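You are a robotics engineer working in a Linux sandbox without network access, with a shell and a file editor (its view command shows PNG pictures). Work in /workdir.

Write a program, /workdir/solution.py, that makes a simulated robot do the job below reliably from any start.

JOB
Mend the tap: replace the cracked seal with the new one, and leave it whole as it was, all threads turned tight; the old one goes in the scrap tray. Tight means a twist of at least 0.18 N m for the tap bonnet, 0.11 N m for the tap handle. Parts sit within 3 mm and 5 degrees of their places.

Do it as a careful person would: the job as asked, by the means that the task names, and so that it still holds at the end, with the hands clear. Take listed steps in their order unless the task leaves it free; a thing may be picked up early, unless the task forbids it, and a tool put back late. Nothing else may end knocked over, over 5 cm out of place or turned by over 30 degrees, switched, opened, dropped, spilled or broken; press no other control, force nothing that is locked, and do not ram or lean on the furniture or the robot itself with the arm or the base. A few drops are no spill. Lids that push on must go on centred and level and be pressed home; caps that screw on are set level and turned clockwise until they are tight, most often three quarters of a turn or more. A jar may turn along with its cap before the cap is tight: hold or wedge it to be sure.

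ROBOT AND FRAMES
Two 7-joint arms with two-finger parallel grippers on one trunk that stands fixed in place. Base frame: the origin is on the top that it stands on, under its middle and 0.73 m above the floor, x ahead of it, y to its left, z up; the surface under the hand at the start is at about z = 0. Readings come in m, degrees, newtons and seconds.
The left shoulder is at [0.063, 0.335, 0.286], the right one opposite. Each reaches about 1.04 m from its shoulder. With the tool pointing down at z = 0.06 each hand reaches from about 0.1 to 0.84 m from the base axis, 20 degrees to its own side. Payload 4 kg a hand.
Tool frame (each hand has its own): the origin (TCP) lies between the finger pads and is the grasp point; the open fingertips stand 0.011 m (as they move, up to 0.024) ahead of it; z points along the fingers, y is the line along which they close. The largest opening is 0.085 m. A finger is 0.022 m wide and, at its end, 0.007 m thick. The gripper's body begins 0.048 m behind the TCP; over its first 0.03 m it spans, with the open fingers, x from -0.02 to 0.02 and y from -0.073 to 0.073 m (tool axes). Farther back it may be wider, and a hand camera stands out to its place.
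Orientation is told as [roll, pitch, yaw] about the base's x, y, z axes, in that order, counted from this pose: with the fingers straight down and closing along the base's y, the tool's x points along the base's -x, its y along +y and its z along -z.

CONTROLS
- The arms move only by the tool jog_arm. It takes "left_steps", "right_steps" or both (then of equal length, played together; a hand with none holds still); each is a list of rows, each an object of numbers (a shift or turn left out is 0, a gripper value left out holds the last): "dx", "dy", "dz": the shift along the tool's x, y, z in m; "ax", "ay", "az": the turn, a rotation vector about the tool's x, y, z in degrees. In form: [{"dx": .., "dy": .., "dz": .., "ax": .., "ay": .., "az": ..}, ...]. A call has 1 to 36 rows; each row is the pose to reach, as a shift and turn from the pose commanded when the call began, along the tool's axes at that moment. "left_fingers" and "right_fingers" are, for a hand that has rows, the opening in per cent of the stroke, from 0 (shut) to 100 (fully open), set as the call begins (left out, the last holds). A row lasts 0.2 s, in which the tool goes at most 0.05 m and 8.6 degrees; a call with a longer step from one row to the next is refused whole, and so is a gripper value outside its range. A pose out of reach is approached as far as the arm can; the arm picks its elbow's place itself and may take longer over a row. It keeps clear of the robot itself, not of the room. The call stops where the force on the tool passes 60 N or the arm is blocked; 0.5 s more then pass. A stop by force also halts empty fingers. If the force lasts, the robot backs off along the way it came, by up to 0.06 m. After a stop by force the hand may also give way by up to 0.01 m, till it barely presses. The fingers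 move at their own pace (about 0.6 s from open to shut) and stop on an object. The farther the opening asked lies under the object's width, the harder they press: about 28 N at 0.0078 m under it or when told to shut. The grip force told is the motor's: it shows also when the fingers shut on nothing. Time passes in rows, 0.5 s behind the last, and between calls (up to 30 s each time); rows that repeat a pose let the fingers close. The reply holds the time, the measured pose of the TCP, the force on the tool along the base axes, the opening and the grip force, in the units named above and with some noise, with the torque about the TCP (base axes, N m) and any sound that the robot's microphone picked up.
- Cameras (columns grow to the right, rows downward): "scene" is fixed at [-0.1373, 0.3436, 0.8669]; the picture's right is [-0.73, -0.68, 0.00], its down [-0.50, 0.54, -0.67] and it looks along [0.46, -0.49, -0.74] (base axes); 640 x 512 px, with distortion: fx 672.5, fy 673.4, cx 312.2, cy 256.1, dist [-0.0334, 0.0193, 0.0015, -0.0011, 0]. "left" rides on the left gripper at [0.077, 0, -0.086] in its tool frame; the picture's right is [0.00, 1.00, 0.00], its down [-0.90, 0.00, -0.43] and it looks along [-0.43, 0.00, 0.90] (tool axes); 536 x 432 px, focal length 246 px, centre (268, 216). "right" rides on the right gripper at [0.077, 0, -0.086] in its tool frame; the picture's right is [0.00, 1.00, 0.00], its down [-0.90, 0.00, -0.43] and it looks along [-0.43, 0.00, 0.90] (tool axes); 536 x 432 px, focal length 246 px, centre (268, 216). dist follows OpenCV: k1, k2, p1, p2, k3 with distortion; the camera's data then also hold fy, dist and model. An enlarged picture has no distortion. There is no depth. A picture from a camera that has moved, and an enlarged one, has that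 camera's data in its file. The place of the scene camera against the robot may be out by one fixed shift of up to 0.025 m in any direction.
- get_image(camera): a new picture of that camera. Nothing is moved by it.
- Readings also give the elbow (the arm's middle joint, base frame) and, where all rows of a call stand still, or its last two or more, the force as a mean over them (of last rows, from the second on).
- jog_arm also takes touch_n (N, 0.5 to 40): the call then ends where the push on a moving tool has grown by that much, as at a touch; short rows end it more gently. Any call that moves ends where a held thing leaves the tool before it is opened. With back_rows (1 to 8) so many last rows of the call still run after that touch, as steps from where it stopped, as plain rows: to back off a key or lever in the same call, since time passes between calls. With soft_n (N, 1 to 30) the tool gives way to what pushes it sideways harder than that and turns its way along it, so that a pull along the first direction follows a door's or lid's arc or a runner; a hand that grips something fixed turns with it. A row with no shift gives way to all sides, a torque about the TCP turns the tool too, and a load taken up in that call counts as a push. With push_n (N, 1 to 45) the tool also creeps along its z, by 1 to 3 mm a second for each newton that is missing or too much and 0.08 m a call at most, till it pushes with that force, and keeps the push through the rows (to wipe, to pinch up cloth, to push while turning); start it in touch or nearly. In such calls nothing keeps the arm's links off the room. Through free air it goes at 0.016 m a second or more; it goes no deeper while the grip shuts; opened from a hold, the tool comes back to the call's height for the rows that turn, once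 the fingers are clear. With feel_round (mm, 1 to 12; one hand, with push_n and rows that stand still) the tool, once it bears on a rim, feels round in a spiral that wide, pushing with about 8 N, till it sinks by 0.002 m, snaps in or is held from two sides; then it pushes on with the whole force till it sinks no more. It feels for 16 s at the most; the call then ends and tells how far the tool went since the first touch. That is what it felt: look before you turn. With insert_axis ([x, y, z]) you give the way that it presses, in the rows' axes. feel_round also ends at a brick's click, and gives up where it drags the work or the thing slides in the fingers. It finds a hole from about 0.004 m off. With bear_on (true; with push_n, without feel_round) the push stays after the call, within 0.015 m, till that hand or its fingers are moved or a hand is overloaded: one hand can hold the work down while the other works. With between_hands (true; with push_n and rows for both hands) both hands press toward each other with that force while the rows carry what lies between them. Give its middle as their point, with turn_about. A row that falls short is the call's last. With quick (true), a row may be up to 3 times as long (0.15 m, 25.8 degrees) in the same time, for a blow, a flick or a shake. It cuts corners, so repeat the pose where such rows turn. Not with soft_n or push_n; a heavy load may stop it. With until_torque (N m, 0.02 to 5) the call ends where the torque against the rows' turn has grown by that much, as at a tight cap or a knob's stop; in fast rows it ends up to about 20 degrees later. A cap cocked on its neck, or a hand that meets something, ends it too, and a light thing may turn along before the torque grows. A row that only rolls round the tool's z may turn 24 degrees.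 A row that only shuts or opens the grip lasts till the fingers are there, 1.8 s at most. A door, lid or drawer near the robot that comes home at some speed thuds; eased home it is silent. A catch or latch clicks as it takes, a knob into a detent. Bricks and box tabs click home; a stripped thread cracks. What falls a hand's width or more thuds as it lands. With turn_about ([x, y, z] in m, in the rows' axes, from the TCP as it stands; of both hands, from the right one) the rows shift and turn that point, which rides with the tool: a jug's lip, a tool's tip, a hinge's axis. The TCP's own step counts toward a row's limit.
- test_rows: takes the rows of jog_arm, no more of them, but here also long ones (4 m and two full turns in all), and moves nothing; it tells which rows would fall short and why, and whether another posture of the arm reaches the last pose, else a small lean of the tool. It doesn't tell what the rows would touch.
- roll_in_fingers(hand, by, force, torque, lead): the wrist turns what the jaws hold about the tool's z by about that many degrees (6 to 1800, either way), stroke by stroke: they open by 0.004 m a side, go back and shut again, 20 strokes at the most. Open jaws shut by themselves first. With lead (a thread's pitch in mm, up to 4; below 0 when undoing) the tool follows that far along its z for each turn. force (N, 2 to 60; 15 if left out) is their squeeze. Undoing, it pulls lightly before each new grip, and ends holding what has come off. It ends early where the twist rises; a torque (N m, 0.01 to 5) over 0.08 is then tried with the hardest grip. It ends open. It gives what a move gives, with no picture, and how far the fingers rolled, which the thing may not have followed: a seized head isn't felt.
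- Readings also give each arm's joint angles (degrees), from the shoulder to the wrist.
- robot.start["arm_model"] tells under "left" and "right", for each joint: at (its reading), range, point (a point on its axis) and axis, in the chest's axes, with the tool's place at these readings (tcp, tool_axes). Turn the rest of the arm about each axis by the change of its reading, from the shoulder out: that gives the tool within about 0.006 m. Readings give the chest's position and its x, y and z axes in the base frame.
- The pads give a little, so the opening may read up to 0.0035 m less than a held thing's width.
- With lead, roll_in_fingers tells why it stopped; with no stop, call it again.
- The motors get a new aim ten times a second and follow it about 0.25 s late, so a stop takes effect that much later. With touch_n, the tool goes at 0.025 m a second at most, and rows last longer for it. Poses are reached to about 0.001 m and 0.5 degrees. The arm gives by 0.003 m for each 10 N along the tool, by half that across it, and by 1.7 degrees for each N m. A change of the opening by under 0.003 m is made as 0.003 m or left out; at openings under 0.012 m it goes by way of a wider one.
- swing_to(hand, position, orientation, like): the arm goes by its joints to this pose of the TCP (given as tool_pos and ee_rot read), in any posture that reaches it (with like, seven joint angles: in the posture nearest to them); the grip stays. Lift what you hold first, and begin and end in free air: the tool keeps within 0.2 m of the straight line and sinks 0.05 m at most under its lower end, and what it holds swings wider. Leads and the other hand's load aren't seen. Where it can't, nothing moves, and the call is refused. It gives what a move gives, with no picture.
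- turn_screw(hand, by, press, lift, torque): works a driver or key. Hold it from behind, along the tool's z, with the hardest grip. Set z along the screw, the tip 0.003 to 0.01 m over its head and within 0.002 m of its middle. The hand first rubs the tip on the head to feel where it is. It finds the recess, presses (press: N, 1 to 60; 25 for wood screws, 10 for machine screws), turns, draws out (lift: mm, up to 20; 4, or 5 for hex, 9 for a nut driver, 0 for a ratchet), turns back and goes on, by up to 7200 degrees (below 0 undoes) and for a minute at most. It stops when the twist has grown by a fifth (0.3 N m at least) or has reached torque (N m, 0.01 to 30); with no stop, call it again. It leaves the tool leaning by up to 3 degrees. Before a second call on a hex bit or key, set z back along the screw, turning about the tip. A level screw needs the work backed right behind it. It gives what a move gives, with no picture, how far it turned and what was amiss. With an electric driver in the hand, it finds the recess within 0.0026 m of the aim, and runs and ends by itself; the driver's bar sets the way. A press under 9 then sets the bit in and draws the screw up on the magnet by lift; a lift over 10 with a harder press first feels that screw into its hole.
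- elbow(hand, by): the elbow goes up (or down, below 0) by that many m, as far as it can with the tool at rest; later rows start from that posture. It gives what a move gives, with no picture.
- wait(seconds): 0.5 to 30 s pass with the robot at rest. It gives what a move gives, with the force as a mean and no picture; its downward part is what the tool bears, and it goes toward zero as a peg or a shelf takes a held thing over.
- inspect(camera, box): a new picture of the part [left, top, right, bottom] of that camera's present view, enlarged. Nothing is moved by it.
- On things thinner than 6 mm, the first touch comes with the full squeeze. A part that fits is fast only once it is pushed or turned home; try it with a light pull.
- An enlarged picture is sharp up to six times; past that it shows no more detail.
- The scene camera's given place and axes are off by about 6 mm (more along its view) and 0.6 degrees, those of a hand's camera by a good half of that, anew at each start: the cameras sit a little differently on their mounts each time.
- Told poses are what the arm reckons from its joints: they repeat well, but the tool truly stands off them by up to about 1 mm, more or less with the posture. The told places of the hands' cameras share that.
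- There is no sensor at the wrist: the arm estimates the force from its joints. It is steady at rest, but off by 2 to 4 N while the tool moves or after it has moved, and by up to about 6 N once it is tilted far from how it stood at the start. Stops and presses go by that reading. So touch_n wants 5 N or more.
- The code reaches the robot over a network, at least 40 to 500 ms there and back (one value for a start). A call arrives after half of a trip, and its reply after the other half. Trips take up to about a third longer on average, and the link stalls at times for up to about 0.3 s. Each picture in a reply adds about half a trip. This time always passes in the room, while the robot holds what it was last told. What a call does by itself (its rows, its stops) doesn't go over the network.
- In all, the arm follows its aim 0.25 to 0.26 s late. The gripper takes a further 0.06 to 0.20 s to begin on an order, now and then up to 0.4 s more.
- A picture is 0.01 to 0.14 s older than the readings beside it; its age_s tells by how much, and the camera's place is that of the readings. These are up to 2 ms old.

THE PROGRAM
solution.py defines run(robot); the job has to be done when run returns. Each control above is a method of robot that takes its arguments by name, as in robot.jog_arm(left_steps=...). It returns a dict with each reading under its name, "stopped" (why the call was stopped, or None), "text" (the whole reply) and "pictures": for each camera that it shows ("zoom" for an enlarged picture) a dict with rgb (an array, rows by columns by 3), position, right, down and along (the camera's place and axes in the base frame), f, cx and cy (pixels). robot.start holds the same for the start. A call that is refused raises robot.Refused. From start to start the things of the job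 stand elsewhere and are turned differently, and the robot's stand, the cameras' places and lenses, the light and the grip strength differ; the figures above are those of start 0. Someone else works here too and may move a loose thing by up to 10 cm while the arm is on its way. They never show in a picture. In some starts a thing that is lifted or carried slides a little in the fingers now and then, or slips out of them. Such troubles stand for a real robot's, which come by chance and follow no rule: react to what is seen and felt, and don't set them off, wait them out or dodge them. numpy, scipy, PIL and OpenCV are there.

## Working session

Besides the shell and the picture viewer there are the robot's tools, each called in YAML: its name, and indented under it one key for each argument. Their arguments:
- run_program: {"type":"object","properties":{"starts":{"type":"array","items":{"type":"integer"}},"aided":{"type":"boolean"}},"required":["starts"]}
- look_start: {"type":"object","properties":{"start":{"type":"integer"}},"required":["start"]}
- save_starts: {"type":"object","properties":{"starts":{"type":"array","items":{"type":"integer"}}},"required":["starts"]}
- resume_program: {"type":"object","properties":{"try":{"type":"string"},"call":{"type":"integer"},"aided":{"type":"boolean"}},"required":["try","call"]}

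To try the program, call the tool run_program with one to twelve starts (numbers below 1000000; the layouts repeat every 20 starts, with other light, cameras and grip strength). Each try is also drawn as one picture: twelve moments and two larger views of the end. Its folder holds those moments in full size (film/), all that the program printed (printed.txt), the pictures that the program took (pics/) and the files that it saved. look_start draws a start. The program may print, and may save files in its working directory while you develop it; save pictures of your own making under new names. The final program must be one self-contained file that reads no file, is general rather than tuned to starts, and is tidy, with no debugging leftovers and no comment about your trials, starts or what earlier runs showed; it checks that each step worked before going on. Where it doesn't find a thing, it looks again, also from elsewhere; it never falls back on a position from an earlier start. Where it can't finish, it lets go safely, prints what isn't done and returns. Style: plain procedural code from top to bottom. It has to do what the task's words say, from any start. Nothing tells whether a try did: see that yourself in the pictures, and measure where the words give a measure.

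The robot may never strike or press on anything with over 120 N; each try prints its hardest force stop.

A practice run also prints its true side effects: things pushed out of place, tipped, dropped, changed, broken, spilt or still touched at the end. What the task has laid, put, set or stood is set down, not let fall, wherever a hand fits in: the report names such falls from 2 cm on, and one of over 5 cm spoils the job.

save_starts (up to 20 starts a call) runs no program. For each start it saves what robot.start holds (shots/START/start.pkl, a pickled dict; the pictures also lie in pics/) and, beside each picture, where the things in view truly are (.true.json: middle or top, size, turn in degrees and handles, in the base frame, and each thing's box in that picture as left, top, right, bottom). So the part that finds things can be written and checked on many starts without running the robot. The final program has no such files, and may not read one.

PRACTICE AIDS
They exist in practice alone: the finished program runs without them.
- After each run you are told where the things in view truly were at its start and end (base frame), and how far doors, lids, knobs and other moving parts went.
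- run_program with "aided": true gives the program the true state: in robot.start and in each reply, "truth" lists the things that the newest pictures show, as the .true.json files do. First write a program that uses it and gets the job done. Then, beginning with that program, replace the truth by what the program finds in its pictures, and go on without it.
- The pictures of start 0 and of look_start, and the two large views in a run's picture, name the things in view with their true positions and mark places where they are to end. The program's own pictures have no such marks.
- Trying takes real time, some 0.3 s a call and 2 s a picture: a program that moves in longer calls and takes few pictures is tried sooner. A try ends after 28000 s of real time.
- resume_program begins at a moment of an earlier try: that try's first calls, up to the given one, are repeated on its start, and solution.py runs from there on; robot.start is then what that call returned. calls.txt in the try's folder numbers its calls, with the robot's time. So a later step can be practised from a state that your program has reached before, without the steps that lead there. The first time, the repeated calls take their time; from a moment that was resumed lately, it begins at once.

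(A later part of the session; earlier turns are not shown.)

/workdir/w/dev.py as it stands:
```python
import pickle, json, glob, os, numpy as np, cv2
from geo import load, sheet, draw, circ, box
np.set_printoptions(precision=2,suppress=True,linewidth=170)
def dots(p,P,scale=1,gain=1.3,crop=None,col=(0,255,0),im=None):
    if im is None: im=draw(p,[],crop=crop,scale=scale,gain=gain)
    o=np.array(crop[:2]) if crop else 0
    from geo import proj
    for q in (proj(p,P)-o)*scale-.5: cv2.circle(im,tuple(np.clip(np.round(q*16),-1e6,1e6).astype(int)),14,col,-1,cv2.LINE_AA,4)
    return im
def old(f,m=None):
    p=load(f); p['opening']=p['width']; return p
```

```bash
cd /workdir/w && cat p_job.py d_hooks.py show.py
```

```text
# ---------------------------------------------------------------- finding things

def overlook(hand, y, pitch):
    """A picture down on the table from high above; more pitch looks nearer to the robot."""
    pose = np.array([0.39 - 0.0016 * pitch, y, 0.42, 0, pitch, easy_yaw(hand, (0.36, y)) / 2])
    path = straight(state['aim'][hand], pose)
    glide(hand, path + path[-1:], 0.06)
    return wide_view(hand)


def survey():
    """Map the table with both hand cameras; look again from other places while something is missing."""
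    for middle in (0.05, -0.04, 0.14):
        pics = [overlook(hand, middle + 0.2 * SIDE[hand], pitch) for pitch in (24, 0) for hand in ('right', 'left')]
        world['leaflet'] = leaflet_cells(pics[0]) | leaflet_cells(pics[2])
        for pic in pics:
            printed = leaflet_cells(pic) | world['leaflet']
            if world.get('tray') is None:
                world['tray'] = spot_tray(pic)
            if world.get('tap') is None:
                world['tap'] = spot_tap(pic, printed)
            if 'new seal' not in world['loose'] and (centre := spot_blue(pic, printed)) is not None:
                world['loose']['new seal'] = (NEW_SEAL, centre, UP)
        if world['tap'] is not None and world['tray'] is not None and 'new seal' in world['loose']:
            map_clutter(pics)
            return
    raise Unfinished('the tap, the scrap tray or the new seal is not to be seen')


def map_clutter(pics):
    """Mark what stands on the table besides the things that are known by name."""
    views = [clutter_cells(pic) for pic in pics]
    odd = 2 * sum(grown(cells, 0.008) & seen for cells, seen in views) > sum(seen for _, seen in views)
    world['clutter'] = np.zeros_like(odd)
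    for blob in blobs(odd & ~grown(height_map() > 0, 0.016), 0.0006):
        world['clutter'] |= hull(blob) if hull(blob).sum() * CELL ** 2 < 0.015 else blob
    world['clutter'] |= sum(seen for _, seen in views) == 0


def study_tap(hand):
    """Calibrate this hand's camera over the table, and take the tap's place as this arm reckons it."""
    if hand in world['axis']:
        return
    make_way_for(hand)
    x, y, heading = world['tap']
    for ahead, height, wish in ((0, 0.27, 0), (-0.03, 0.30, 30), (0.03, 0.28, -30)):
        pose = np.array([x + ahead, y, height, 0, 0, easy_yaw(hand, (x, y), np.degrees(heading) + wish)])
        travel(hand, pose, 0.05)
        if calibrate(hand):
            wide_view(hand)
            pic = close_view(hand, np.array([x + 0.04 * np.cos(heading), y + 0.04 * np.sin(heading), 0]), 0.1)
            trials = [world['tap'] + [0, 0, turn] for turn in np.radians(np.arange(-6, 7, 1.5))]
            shifts = [best_shift(pic, *plate_edges(place), grid(0.001, 0.012, 0.012, 0), 2) for place in trials]
            best = int(np.argmax([score for _, score in shifts]))
            place, match = fit_plate(pic, trials[best] + shifts[best][0], (4, 2, 2))
            if match > 0.5:
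                world['tap'], world['axis'][hand] = place, place[:2].copy()
                return
    raise Unfinished(f'the {hand} camera gives no clear picture of the tap')


def on_stud(hand, height):
    return np.r_[world['axis'].get(hand, world['tap'][:2]), height]


def free_spot(hand, avoid=()):
    """A bare place on the table near the tap that this hand gets at with ease."""
    taken = (height_map() > 0) | ~WORK_AREA
    for place in avoid:
        taken |= round_cells(place, 0.03)
    room = cv2.distanceTransform((~taken).astype(np.uint8), cv2.DIST_L2, 5) * CELL
    reach = np.hypot(CELLS[..., 0] - SHOULDER[0], CELLS[..., 1] - SIDE[hand] * SHOULDER[1])
    away = np.linalg.norm(CELLS[..., :2] - world['tap'][:2], axis=2)
    worth = 6 * np.minimum(room, 0.085) - away - 5 * np.maximum(0, abs(reach - 0.46) - 0.16)
    worth -= 3 * np.maximum(0, 0.16 - CELLS[..., 0])
    return CELLS[np.unravel_index(worth.argmax(), worth.shape)].copy()


# ---------------------------------------------------------------- taking and setting down

class Lost(Exception):
    """The held part is no longer between the fingers."""


def holds(hand, part):
    return abs(reading(hand, 'width') - part['width'] + 0.001) < 0.0035


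def check_hold():
    if state['held'] and reading(state['hand'], 'width') < state['held'][0]['width'] - 0.0065:
        state['held'] = None
        raise Lost


def open_for(part):
    return part['width'] + 0.013


def shut_on(hand, part):
    set_fingers(hand, part['width'] - 0.01)
    return holds(hand, part)


def note_held(hand, part, centre, axis):
    pose = measured(hand)
    axes = axes_of(pose)
    state['hand'], state['held'] = hand, (part, ((centre - pose[:3]) @ axes) * [1, 0, 1], axis @ axes)
    world['loose'].pop(part['name'], None)
    world['on tap'].discard(part['name'])


def held_centre(hand):
    pose = measured(hand)
    return pose[:3] + axes_of(pose) @ state['held'][1]


def release(hand):
    part = state['held'][0]
    state['held'] = None
    set_fingers(hand, open_for(part))


def grasp_pose(part, centre, axis, yaw, lean, floor):
    """The pose that takes a part with its fingertips clear of the floor under it."""
    pose = np.r_[centre + part['grip'] * axis, 0, lean, yaw]
    along = axes_of(pose)[:, 2]
    lowest = floor + 0.0022 + FINGERTIP * abs(along[2]) + 0.011 * np.hypot(*along[:2])
    pose[:3] -= along * max(part['depth'], (lowest - pose[2]) / abs(along[2]))
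    return pose


def upright_pose(centre, yaw):
    """The pose that puts the held part upright with its centre there."""
    _, offset, axis = state['held']
    pose = np.array([0, 0, 0, 0, np.degrees(np.arctan2(axis[0], -axis[2])), yaw])
    pose[:3] = centre - axes_of(pose) @ offset
    return pose


def easiest(hand, place, lean):
    return min(strain(hand, np.r_[place, 0, lean, yaw]) for yaw in range(-150, 151, 15))


def pick_up(part, hands):
    """Take a loose part off the table, in a way that suits the stud; gives the hand."""
    for _ in range(5):
        _, centre, axis = world['loose'][part['name']]
        tops, options = obstacles(part['name']), []
        for hand in hands:
            for lean in (0, 10, -10, 20, -20, 30, -30):
                later = easiest(hand, on_stud(hand, part['seat'] + part['grip'] + part['depth']), lean)
                for yaw in range(-150, 151, 15):
                    pose = grasp_pose(part, centre, axis, yaw, lean, 0.0)
                    if (cost := later + strain(hand, pose)) < 40:
                        cost += crowding(pose, open_for(part), tops) + 0.3 * (hand != state['hand'])
                        options.append((cost, hand, [raised(pose, 0.05), pose]))
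        hand, (over, pose) = first_in_reach(options)
        study_tap(hand)
        travel(hand, over, open_for(part))
        seen, axis, match, _ = see_part(hand, part, centre, axis, 0.012)
        if match < 0.45:
            look_for(part)
            continue
        world['loose'][part['name']] = (part, seen, axis)
        pose = grasp_pose(part, seen, axis, pose[5], pose[4], 0.0)
        go(hand, raised(pose, part['height'] / 2 - part['grip'] + 0.025 - part['depth'] / 2))
        if feel_to(hand, pose):
            seen, axis, match, _ = see_part(hand, part, seen, axis, 0.004)
            if match > 0.4:
                go(hand, grasp_pose(part, seen, axis, pose[5], pose[4], 0.0))
                if shut_on(hand, part):
                    note_held(hand, part, seen, axis)
                    go(hand, raised(state['aim'][hand], 0.02))
                    return hand
                set_fingers(hand, open_for(part))
        go(hand, raised(state['aim'][hand], 0.05))
    raise Unfinished(f"the {part['name']} could not be picked up")


def look_for(part):
    raise Unfinished(f"the {part['name']} is not to be found")


def bring_over(hand, centre, lift, without=None, wish=None):
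    """Carry the held part upright to that much above a place, minding how it sits in the fingers; gives the yaw."""
    part = state['held'][0]
    tops, options = obstacles(without), []
    for yaw in range(-150, 151, 15) if wish is None else [wish]:
        pose = upright_pose(centre, yaw)
        cost = strain(hand, pose) + crowding(pose, open_for(part), tops)
        options.append((cost, hand, [raised(pose, lift), pose]))
    yaw = first_in_reach(options)[1][0][5]
    travel(hand, raised(upright_pose(centre, yaw), lift))
    for _ in range(3):
        as_thought = see_held(hand)
        go(hand, raised(upright_pose(centre, yaw), lift))
        if as_thought:
            break
    return yaw


def lower_onto(hand, centre, yaw):
    """Lower the held part till it bears on something; True if that is where its centre was to be."""
    free = feel_to(hand, raised(upright_pose(centre, yaw), -0.005), force=6, pace=0.003)
    check_hold()
    return not free and abs(held_centre(hand)[2] - centre[2]) < 0.003


def put_aside(hand, next_hand):
    """Stand the held part on a bare place of the table."""
    part, tried = state['held'][0], []
    for _ in range(4):
        centre = free_spot(next_hand, tried) + part['height'] / 2 * UP
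        yaw = bring_over(hand, centre, 0.03)
        go(hand, raised(upright_pose(centre, yaw), 0.012))
        if lower_onto(hand, centre, yaw):
            centre[:2] = held_centre(hand)[:2]
            release(hand)
            world['loose'][part['name']] = (part, centre, UP)
            go(hand, raised(state['aim'][hand], 0.05))
            seen, axis, match, _ = see_part(hand, part, centre, UP, 0.006)
            if match < 0.45:
                look_for(part)
            return
        tried.append(centre)
        go(hand, raised(state['aim'][hand], 0.03))
    raise Unfinished(f"there is no bare place for the {part['name']}")


# ---------------------------------------------------------------- the stud and its threads

def thread_hand():
    return max(SIDE, key=lambda hand: abs(world['tap'][1] - SIDE[hand] * SHOULDER[1]))


def stud_pose(hand, part, height, yaw, lean=0.0):
    return grasp_pose(part, on_stud(hand, height), UP, yaw, lean, 0.0)


def clear_of_stud(part, height):
    """How far a part with its centre at this height has to rise to be well above the stud."""
    return STUD_TOP + 0.012 + part['height'] / 2 - height


def stroke_yaws(hand, part):
    """The least and the greatest yaw of a stroke of the wrist on the tap."""
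    tops, options = obstacles('stud'), []
    for low in range(-150, 151 - STROKE, 10):
        sweep = [stud_pose(hand, part, part['seat'], low + turn) for turn in range(0, STROKE + 1, 30)]
        cost = max(strain(hand, pose) + crowding(pose, open_for(part), tops) for pose in sweep)
        options.append((cost, hand, [raised(sweep[0], 0.07)] + sweep))
    low = first_in_reach(options)[1][0][5]
    return low, low + STROKE


def centre_on_stud(hand):
    """Shut jaws centre themselves on a part on the stud, which tells the axis's place along their line."""
    pose = measured(hand)
    across = axes_of(pose)[:2, 1]
    world['axis'][hand] += 0.6 * across * ((pose[:2] - world['axis'][hand]) @ across)


def stroke(hand, start, end, pull=0.0, opening=None, rate=24):
    """Turn the tool on the stud's axis from one pose to the other, then pull upward or keep still."""
    path = [state['aim'][hand], start] + straight(start, end, turn=rate) + [raised(end, pull)] * 2
    return jog(hand, path, opening, bound=opening is None)


def take_hold(hand, part, height, yaw):
    """Come down round a part on the stud with open fingers."""
    pose = stud_pose(hand, part, height, yaw)
    travel(hand, raised(pose, max(clear_of_stud(part, height), 0.045)), open_for(part))
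    if not feel_to(hand, pose):
        go(hand, raised(state['aim'][hand], 0.04))
        raise Unfinished(f"the fingers do not get round the {part['name']}")


def draw_off(hand, part, height):
    """Draw the gripped part up off the stud; False if it holds fast."""
    start = state['aim'][hand]
    if not feel_to(hand, raised(start, clear_of_stud(part, height)), force=12) and holds(hand, part):
        return False
    return True


def unscrew(hand, part):
    """Turn a part off its thread stroke by stroke, with a light pull after each, and lift it off."""
    low, high = stroke_yaws(hand, part)
    height, lead = part['seat'], part['pitch'] * STROKE / 360
    take_hold(hand, part, height, low)
    for _ in range((part['turns'] + 3) * 360 // STROKE):
        if not shut_on(hand, part):
            raise Unfinished(f"the {part['name']} is not between the fingers")
        centre_on_stud(hand)
        end = stud_pose(hand, part, height + lead, high)
        stroke(hand, stud_pose(hand, part, height, low), end, pull=0.003)
        height += lead
        if measured(hand)[2] > end[2] + 0.0018:
            note_held(hand, part, on_stud(hand, height + 0.0025), UP)
            if draw_off(hand, part, height + 0.003):
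                check_hold()
                return
            state['held'] = None
            world['on tap'].add(part['name'])
        else:
            centre_on_stud(hand)
        stroke(hand, stud_pose(hand, part, height, high), stud_pose(hand, part, height, low), opening=open_for(part))
    raise Unfinished(f"the {part['name']} does not come off its thread")


def put_on_stud(hand, yaw=None):
    """Lower the held part over the stud to its seat, or to the start of its thread."""
    part = state['held'][0]
    height = part['seat'] + part['turns'] * part['pitch']
    lift = clear_of_stud(part, height)
    for _ in range(4):
        centre = on_stud(hand, height)
        yaw = bring_over(hand, centre, lift, 'stud', yaw)
        if lower_onto(hand, centre, yaw):
            return
        go(hand, raised(upright_pose(centre, yaw), lift))
    raise Unfinished(f"the {part['name']} does not go onto the stud")


def screw_on(hand, low, high):
    """Screw the held part down from the start of its thread till the fingers slip on it."""
    part = state['held'][0]
    height, lead = part['seat'] + part['turns'] * part['pitch'], part['pitch'] * STROKE / 360
    rest = held_centre(hand)[2] - 0.0005
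    jog(hand, [upright_pose(on_stud(hand, rest - lead * k / 16), high - STROKE * k / 16) for k in range(17)], bound=True)
    release(hand)
    world['on tap'].add(part['name'])
    height -= lead
    go(hand, stud_pose(hand, part, height, low))
    twists = []
    for count in range(2, (part['turns'] + 3) * 360 // STROKE):
        stroke(hand, stud_pose(hand, part, height, low), stud_pose(hand, part, height, high), opening=open_for(part))
        if not shut_on(hand, part):
            raise Unfinished(f"the {part['name']} is not between the fingers")
        centre_on_stud(hand)
        lower = max(height - lead, part['seat'])
        stroke(hand, stud_pose(hand, part, height, high), stud_pose(hand, part, lower, low), rate=24 if lower > part['seat'] + lead else 12)
        centre_on_stud(hand)
        height = lower
        twists.append(reading(hand, 'ft_torque')[2])
        if len(twists) > 3 and twists[-1] - np.median(twists[:-1]) > 0.3:
            set_fingers(hand, open_for(part))
            go(hand, raised(state['aim'][hand], 0.06))
            return
    raise Unfinished(f"the {part['name']} does not get tight")


# ---------------------------------------------------------------- the steps of the job

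def take_off(part):
    hand = thread_hand()
    study_tap(hand)
    make_way_for(hand)
    unscrew(hand, part)
    put_aside(hand, hand)


def put_back(part):
    hand = thread_hand()
    low, high = stroke_yaws(hand, part)
    pick_up(part, [hand])
    put_on_stud(hand, high)
    screw_on(hand, low, high)
    see_part(hand, part, on_stud(hand, part['seat']), UP, 0.002)


def scrap_old_seal():
    part, tops, options = OLD_SEAL, obstacles('stud'), []
    for hand in SIDE:
        later = min(easiest(hand, np.r_[world['tray'][:2], 0.03], lean) for lean in (0, 12, -12, 24, -24))
        for lean in (0, 10, -10, 20, -20):
            for yaw in range(-150, 151, 15):
                pose = stud_pose(hand, part, part['seat'], yaw, lean)
                if (cost := later + strain(hand, pose)) < 40:
                    cost += crowding(pose, open_for(part), tops) + 0.3 * (hand != state['hand'])
                    options.append((cost, hand, [raised(pose, 0.05), pose]))
    hand, (_, pose) = first_in_reach(options)
    study_tap(hand)
    pose = stud_pose(hand, part, part['seat'], pose[5], pose[4])
    travel(hand, raised(pose, 0.05), open_for(part))
    see_part(hand, part, on_stud(hand, part['seat']), UP, 0.003)
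    if not feel_to(hand, pose) or not shut_on(hand, part):
        raise Unfinished('the fingers do not get round the cracked seal')
    note_held(hand, part, on_stud(hand, part['seat']), UP)
    if not draw_off(hand, part, part['seat']):
        raise Unfinished('the cracked seal does not come off')
    check_hold()
    for _ in range(4):
        centre, tops, options = np.r_[world['tray'][:2], 0.004 + part['height'] / 2], obstacles(), []
        tops = tops[tops[:, 2] > 0.04]
        for lean in (0, 12, -12, 24, -24):
            for yaw in range(-150, 151, 15):
                pose = grasp_pose(part, centre, UP, yaw, lean, 0.004)
                cost = strain(hand, pose) + crowding(pose, open_for(part), tops)
                options.append((cost, hand, [raised(pose, 0.1), pose]))
        _, (over, pose) = first_in_reach(options)
        travel(hand, over)
        if tray_is_under(hand, centre):
            go(hand, raised(pose, 0.035))
            feel_to(hand, raised(pose, -0.004), force=6, pace=0.004)
            check_hold()
            release(hand)
            go(hand, raised(pose, 0.06))
            see_part(hand, part, centre, UP, 0.01)
            return
    raise Unfinished('the scrap tray is not to be found')


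def tray_is_under(hand, centre):
    wide_view(hand)
    return True


def fit_new_seal():
    hand = pick_up(NEW_SEAL, SIDE)
    put_on_stud(hand)
    release(hand)
    go(hand, raised(state['aim'][hand], 0.05))
    see_part(hand, NEW_SEAL, on_stud(hand, NEW_SEAL['seat']), UP, 0.003)


def run(robot):
    state.update(robot=robot, readings=robot.wait(seconds=0.5), held=None, hand=None, camera={},
                 mount={hand: np.zeros(6) for hand in SIDE})
    state['aim'] = {hand: measured(hand) for hand in SIDE}
    world.clear()
    world.update({'loose': {}, 'axis': {}, 'on tap': {'handle', 'bonnet', 'cracked seal'}})
    steps = [('find the things', survey, ()), ('take off the handle', take_off, (HANDLE,)),
             ('take off the bonnet', take_off, (BONNET,)), ('scrap the cracked seal', scrap_old_seal, ()),
             ('fit the new seal', fit_new_seal, ()), ('screw on the bonnet', put_back, (BONNET,)),
             ('screw on the handle', put_back, (HANDLE,))]
    for number, (_, step, arguments) in enumerate(steps):
        try:
            step(*arguments)
        except (Unfinished, Lost, robot.Refused) as problem:
            print(f'Stopped: {problem!r}. Not done:', ', '.join(name for name, _, _ in steps[number:]))
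            return
    for hand in SIDE:
        travel(hand, rest_pose(hand))
    print('The tap is mended.')


# ---------------------------------------------------------------- DEV HOOKS
import pickle as _pk, time as _tm, traceback as _tb, sys as _sys
from PIL import Image as _Im
_log = open('log.txt', 'w'); _D = dict(n=0, truth=None, calls=0, pic=None)
def _f(v, k=1, d=1): return np.round(np.asarray(v, float) * k, d).tolist()
def _say(*a):
    print('%6.1f #%d' % (state['readings'].get('t', 0) if 'readings' in state else 0, _D['calls']), *a, file=_log); _log.flush()
_NAMES = {'handle': 'tap handle', 'bonnet': 'tap bonnet'}
def _true(name):
    for t in _D['truth'] or []:
        if t['name'] == _NAMES.get(name, name): return t
class _Robot:
    def __init__(s, r): s.r = r; s.Refused = r.Refused; s.start = r.start
    def __getattr__(s, k):
        def call(**kw):
            _D['calls'] += 1
            try: r = getattr(s.r, k)(**kw)
            except Exception as e: _say('REFUSED', k, e); raise
            if k in ('inspect', 'get_image'): _D['truth'] = r.get('truth')
            if k == 'test_rows' and 'fall short' in r['text']: _say('  test', r['text'][:230])
            if k == 'jog_arm':
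                h = 'left' if 'left_steps' in kw else 'right'
                extra = [l for l in r['text'].split('\n') if not l.startswith(('left', 'right', 'chest', 't:', 'stopped'))]
                _say('  jog', h[0], next(f.name[:9] for f in _tb.extract_stack()[::-1] if f.name not in ('call','jog','glide','<genexpr>','go','g')), len(kw[h + '_steps']), _f(r[h + '_tool_pos'], 1000), r[h + '_ee_rot'], 'F', r[h + '_ft_force'], 'Tz', r[h + '_ft_torque'][2], 'w', _f(r[h + '_width'], 1000), r[h + '_finger_force'], 'el', _f(r[h + '_elbow'][2], 1, 2), (r['stopped'] or '')[:400], extra or '')
                if extra or (r['stopped'] and 'changed by as much' not in r['stopped']): print('%.0f' % r['t'], (r['stopped'] or '')[:120], str(extra)[:150])
            return r
        return call
def _keep(tag, pic, **more):
    _D['n'] += 1; name = '%03d_%s' % (_D['n'], tag)
    d = {k: v for k, v in pic.items() if isinstance(k, str)}; d.update(truth=_D['truth'], **more)
    _pk.dump(d, open(name + '.pkl', 'wb')); return name
def _wrap(name, after=None):
    f = globals()[name]
    def g(*a, **k):
        if not after: _say(name, [x['name'] if isinstance(x, dict) and 'name' in x else x for x in a if isinstance(x, (str, dict)) and (isinstance(x, str) or 'name' in x)])
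        before = state.get('held'); r = f(*a, **k)
        if after: after(r, before, *a, **k)
        return r
    globals()[name] = g
def _a_close(r, b, hand, *a): _D['pic'] = r
def _a_wide(r, b, hand): _say('wide', _keep('wide_' + hand, r))
def _a_cal(r, b, hand): _say('cal', hand, r, _f(state['mount'][hand], 1000), _keep('cal_' + hand, _D['pic']))
def _err(name, c):
    t = _true(name); return (_f(c - t['centre'], 1000), 'tilt', t.get('tilt')) if t else None
def _a_see(r, b, hand, part, centre, axis, radius):
    _say('see', part['name'], 'match %.2f' % r[2], 'moved', _f(r[0] - centre, 1000), 'err', _err(part['name'], r[0]), _keep('see_' + part['name'].replace(' ', '_'), _D['pic'], part=part['name'], guess=(centre, axis, radius), fit=r[:3]))
def _a_held(r, b, hand):
    p, c, a = state['held']
    _say('held', p['name'], r, _f(c, 1000), _f(np.degrees(a[:2])), 'was', _f(b[1], 1000), 'err', _err(p['name'], held_centre(hand)), _keep('held_' + p['name'].replace(' ', '_'), _D['pic'], part=p['name'], guess=b[1:], fit=(c, a)))
def _a_study(r, b, hand):
    if _D.get(hand) is None: _D[hand] = 1; _say('tap', hand, _f(world['axis'][hand], 1000), _f(np.degrees(world['tap'][2])), _keep('tap_' + hand, _D['pic']))
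def _a_first(r, b, options): _say('plan', r[0], _f(r[1][-1][:3], 1000, 0), _f(r[1][-1][3:]), 'cost %.1f' % min(o[0] for o in options if o[2] is r[1]))
def _a_survey(r, b): _say('survey', _f(world['tap'], 1, 3), _f(world['tray'], 1, 3), _f(world['loose']['new seal'][1], 1, 3)); _pk.dump(world, open('world.pkl', 'wb'))
for _n, _a in (('close_view', _a_close), ('wide_view', _a_wide), ('calibrate', _a_cal), ('see_part', _a_see), ('see_held', _a_held), ('study_tap', _a_study), ('first_in_reach', _a_first), ('survey', _a_survey)): _wrap(_n, _a)
for _n in ('unscrew', 'put_aside', 'pick_up', 'put_on_stud', 'screw_on', 'scrap_old_seal', 'fit_new_seal', 'look_for'): _wrap(_n)
_run = run
def run(robot):
    try: _run(_Robot(robot))
    except Exception: _say(_tb.format_exc()); print(_tb.format_exc()[-700:])
    _say('axis', {h: _f(a, 1000) for h, a in world.get('axis', {}).items()})
    for h in SIDE:
        wide_view(h)
    _log.close()
import sys; exec(open('/workdir/w/all.py').read())
from dev import *
PARTS={p['name']:p for p in (HANDLE,BONNET,NEW_SEAL,OLD_SEAL)}
ims=[]
for f in sys.argv[2:]:
    p=load(f); im=None
    if 'fit' in p:
        c,a=p['fit'][:2]
        if 'held' in f: c,a=p['tool'][0]+p['tool'][1]@c,p['tool'][1]@a
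        im=dots(p,outline(p,PARTS[p['part']],c,a)[0])
    else: im=draw(p,[],scale=1,gain=1.2)
    cv2.putText(im,f.split('runs/')[-1][:-4],(4,14),0,.5,(255,255,0),1,cv2.LINE_AA); ims.append(im)
sheet(ims,int(sys.argv[1]))
```

```bash
cd /workdir && ls; ls runs | tail -5; ls runs/017* | head -80; cat w/dev.py; cat w/t4.py | head -60; ls w
```

```text
data
pics
runs
shots
solution.py
start0
w
015_start17
015_start18
015_start19
016_start0
017_start0
001_wide_right.pkl
002_wide_left.pkl
003_wide_right.pkl
004_wide_left.pkl
005_wide_right.pkl
006_cal_right.pkl
007_wide_right.pkl
008_tap_right.pkl
009_held_handle.pkl
010_held_handle.pkl
011_see_handle.pkl
012_held_bonnet.pkl
013_held_bonnet.pkl
014_see_bonnet.pkl
015_wide_left.pkl
016_cal_left.pkl
017_wide_left.pkl
018_tap_left.pkl
019_see_cracked_seal.pkl
020_wide_left.pkl
021_see_cracked_seal.pkl
022_see_new_seal.pkl
023_see_new_seal.pkl
024_held_new_seal.pkl
025_held_new_seal.pkl
026_held_new_seal.pkl
027_see_new_seal.pkl
028_see_bonnet.pkl
029_see_bonnet.pkl
030_held_bonnet.pkl
031_wide_left.pkl
032_wide_right.pkl
calls.txt
film
film.png
log.txt
pics
printed.txt
solution.py
world.pkl
import pickle, json, glob, os, numpy as np, cv2
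from geo import load, sheet, draw, circ, box
np.set_printoptions(precision=2,suppress=True,linewidth=170)
def dots(p,P,scale=1,gain=1.3,crop=None,col=(0,255,0),im=None):
    if im is None: im=draw(p,[],crop=crop,scale=scale,gain=gain)
    o=np.array(crop[:2]) if crop else 0
    from geo import proj
    for q in (proj(p,P)-o)*scale-.5: cv2.circle(im,tuple(np.clip(np.round(q*16),-1e6,1e6).astype(int)),14,col,-1,cv2.LINE_AA,4)
    return im
def old(f,m=None):
    p=load(f); p['opening']=p['width']; return p
from cal1 import *
g,h,X=pickle.load(open('cal2.pkl','rb')); x0=pickle.load(open('x0left.pkl','rb'))
def rzmap(pic,c,rs,zs,arc):
    im=cv2.GaussianBlur(pic['rgb'].astype(np.float32),(0,0),0.8)
    to=pic['position']-c; a0=np.arctan2(to[1],to[0]); a=a0+np.radians(np.linspace(-arc,arc,41)); M=np.zeros((len(zs),len(rs)))
    for i,z in enumerate(zs):
        P=c+np.stack([rs[:,None]*np.cos(a),rs[:,None]*np.sin(a),z+0*rs[:,None]*a],-1); T=np.stack([-np.sin(a),np.cos(a),0*a],-1)
        uv=proj(pic,P); t=proj(pic,P+1e-4*T)-uv; t/=np.linalg.norm(t,axis=-1,keepdims=True); n=t[...,::-1]*[1,-1]
        d=np.linalg.norm(sample(im,uv+.7*n)-sample(im,uv-.7*n),axis=-1); M[i]=np.mean(d/(d+10),1)
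    return M
def peaks(M,rs,zs,k=9):
    from scipy.ndimage import maximum_filter
    ii=np.argwhere((M==maximum_filter(M,(15,15)))); ii=sorted(ii,key=lambda q:-M[tuple(q)])[:k]
    for i,j in sorted(ii,key=lambda q:q[0]): print('  r %.1f z %.1f  %.2f'%(rs[j]*1000,zs[i]*1000,M[i,j]))
if __name__=='__main__':
    rs=np.arange(.008,.018,.0001); zs=np.arange(-.003,.083,.0001)[::2]; M=0
    for i in range(20):
        p=moved(load(f'../data/s{i}/tapz.pkl'),X[i]); T=np.array(json.load(open(f'../data/s{i}/things.json'))['tap bonnet']['centre'])*[1,1,0]+X[i,6:]+[0,0,.114]
        M=M+rzmap(p,T,rs,zs,70)/20
    peaks(M,rs,zs,12)
    sheet([cv2.cvtColor(cv2.resize((M[::-1]/M.max()*255).astype(np.uint8),None,fx=4,fy=2),cv2.COLOR_GRAY2RGB)],1)
    for f in ('008_start0/bon_table','009_start0/new0','009_start0/new1','008_start0/held1','007_start0/peg0','007_start0/stud0','012_start0/hrest'):
        p=load(f'../runs/{f}.pkl'); print(f,np.round(p['tool'][0],4).tolist(),p['f'],p['width'],[(t['name'],t.get('centre'),t.get('tilt')) for t in p['truth'] if t['name'] in ('tap bonnet','new seal','handle rest','tap handle')])
X.pkl
all.py
build.sh
cal1.py
cal2.pkl
cal2.py
d_hooks.py
dev.py
e1.py
e10.py
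e11.py
e12.py
e2.py
e3.py
e4.py
e5.py
e6.py
e7.py
e8.py
e9.py
geo.py
lib.py
lib0.py
m.png
m2.png
mont.py
p_head.py
p_job.py
p_move.py
scenes0.png
scenes1.png
show.py
t1.py
t2.py
t3.py
t4.py
t5.py
t6.py
t7.py
t8.py
t9.py
v_core.py
v_head.py
v_plan.py
vis0.py
x0left.pkl
```

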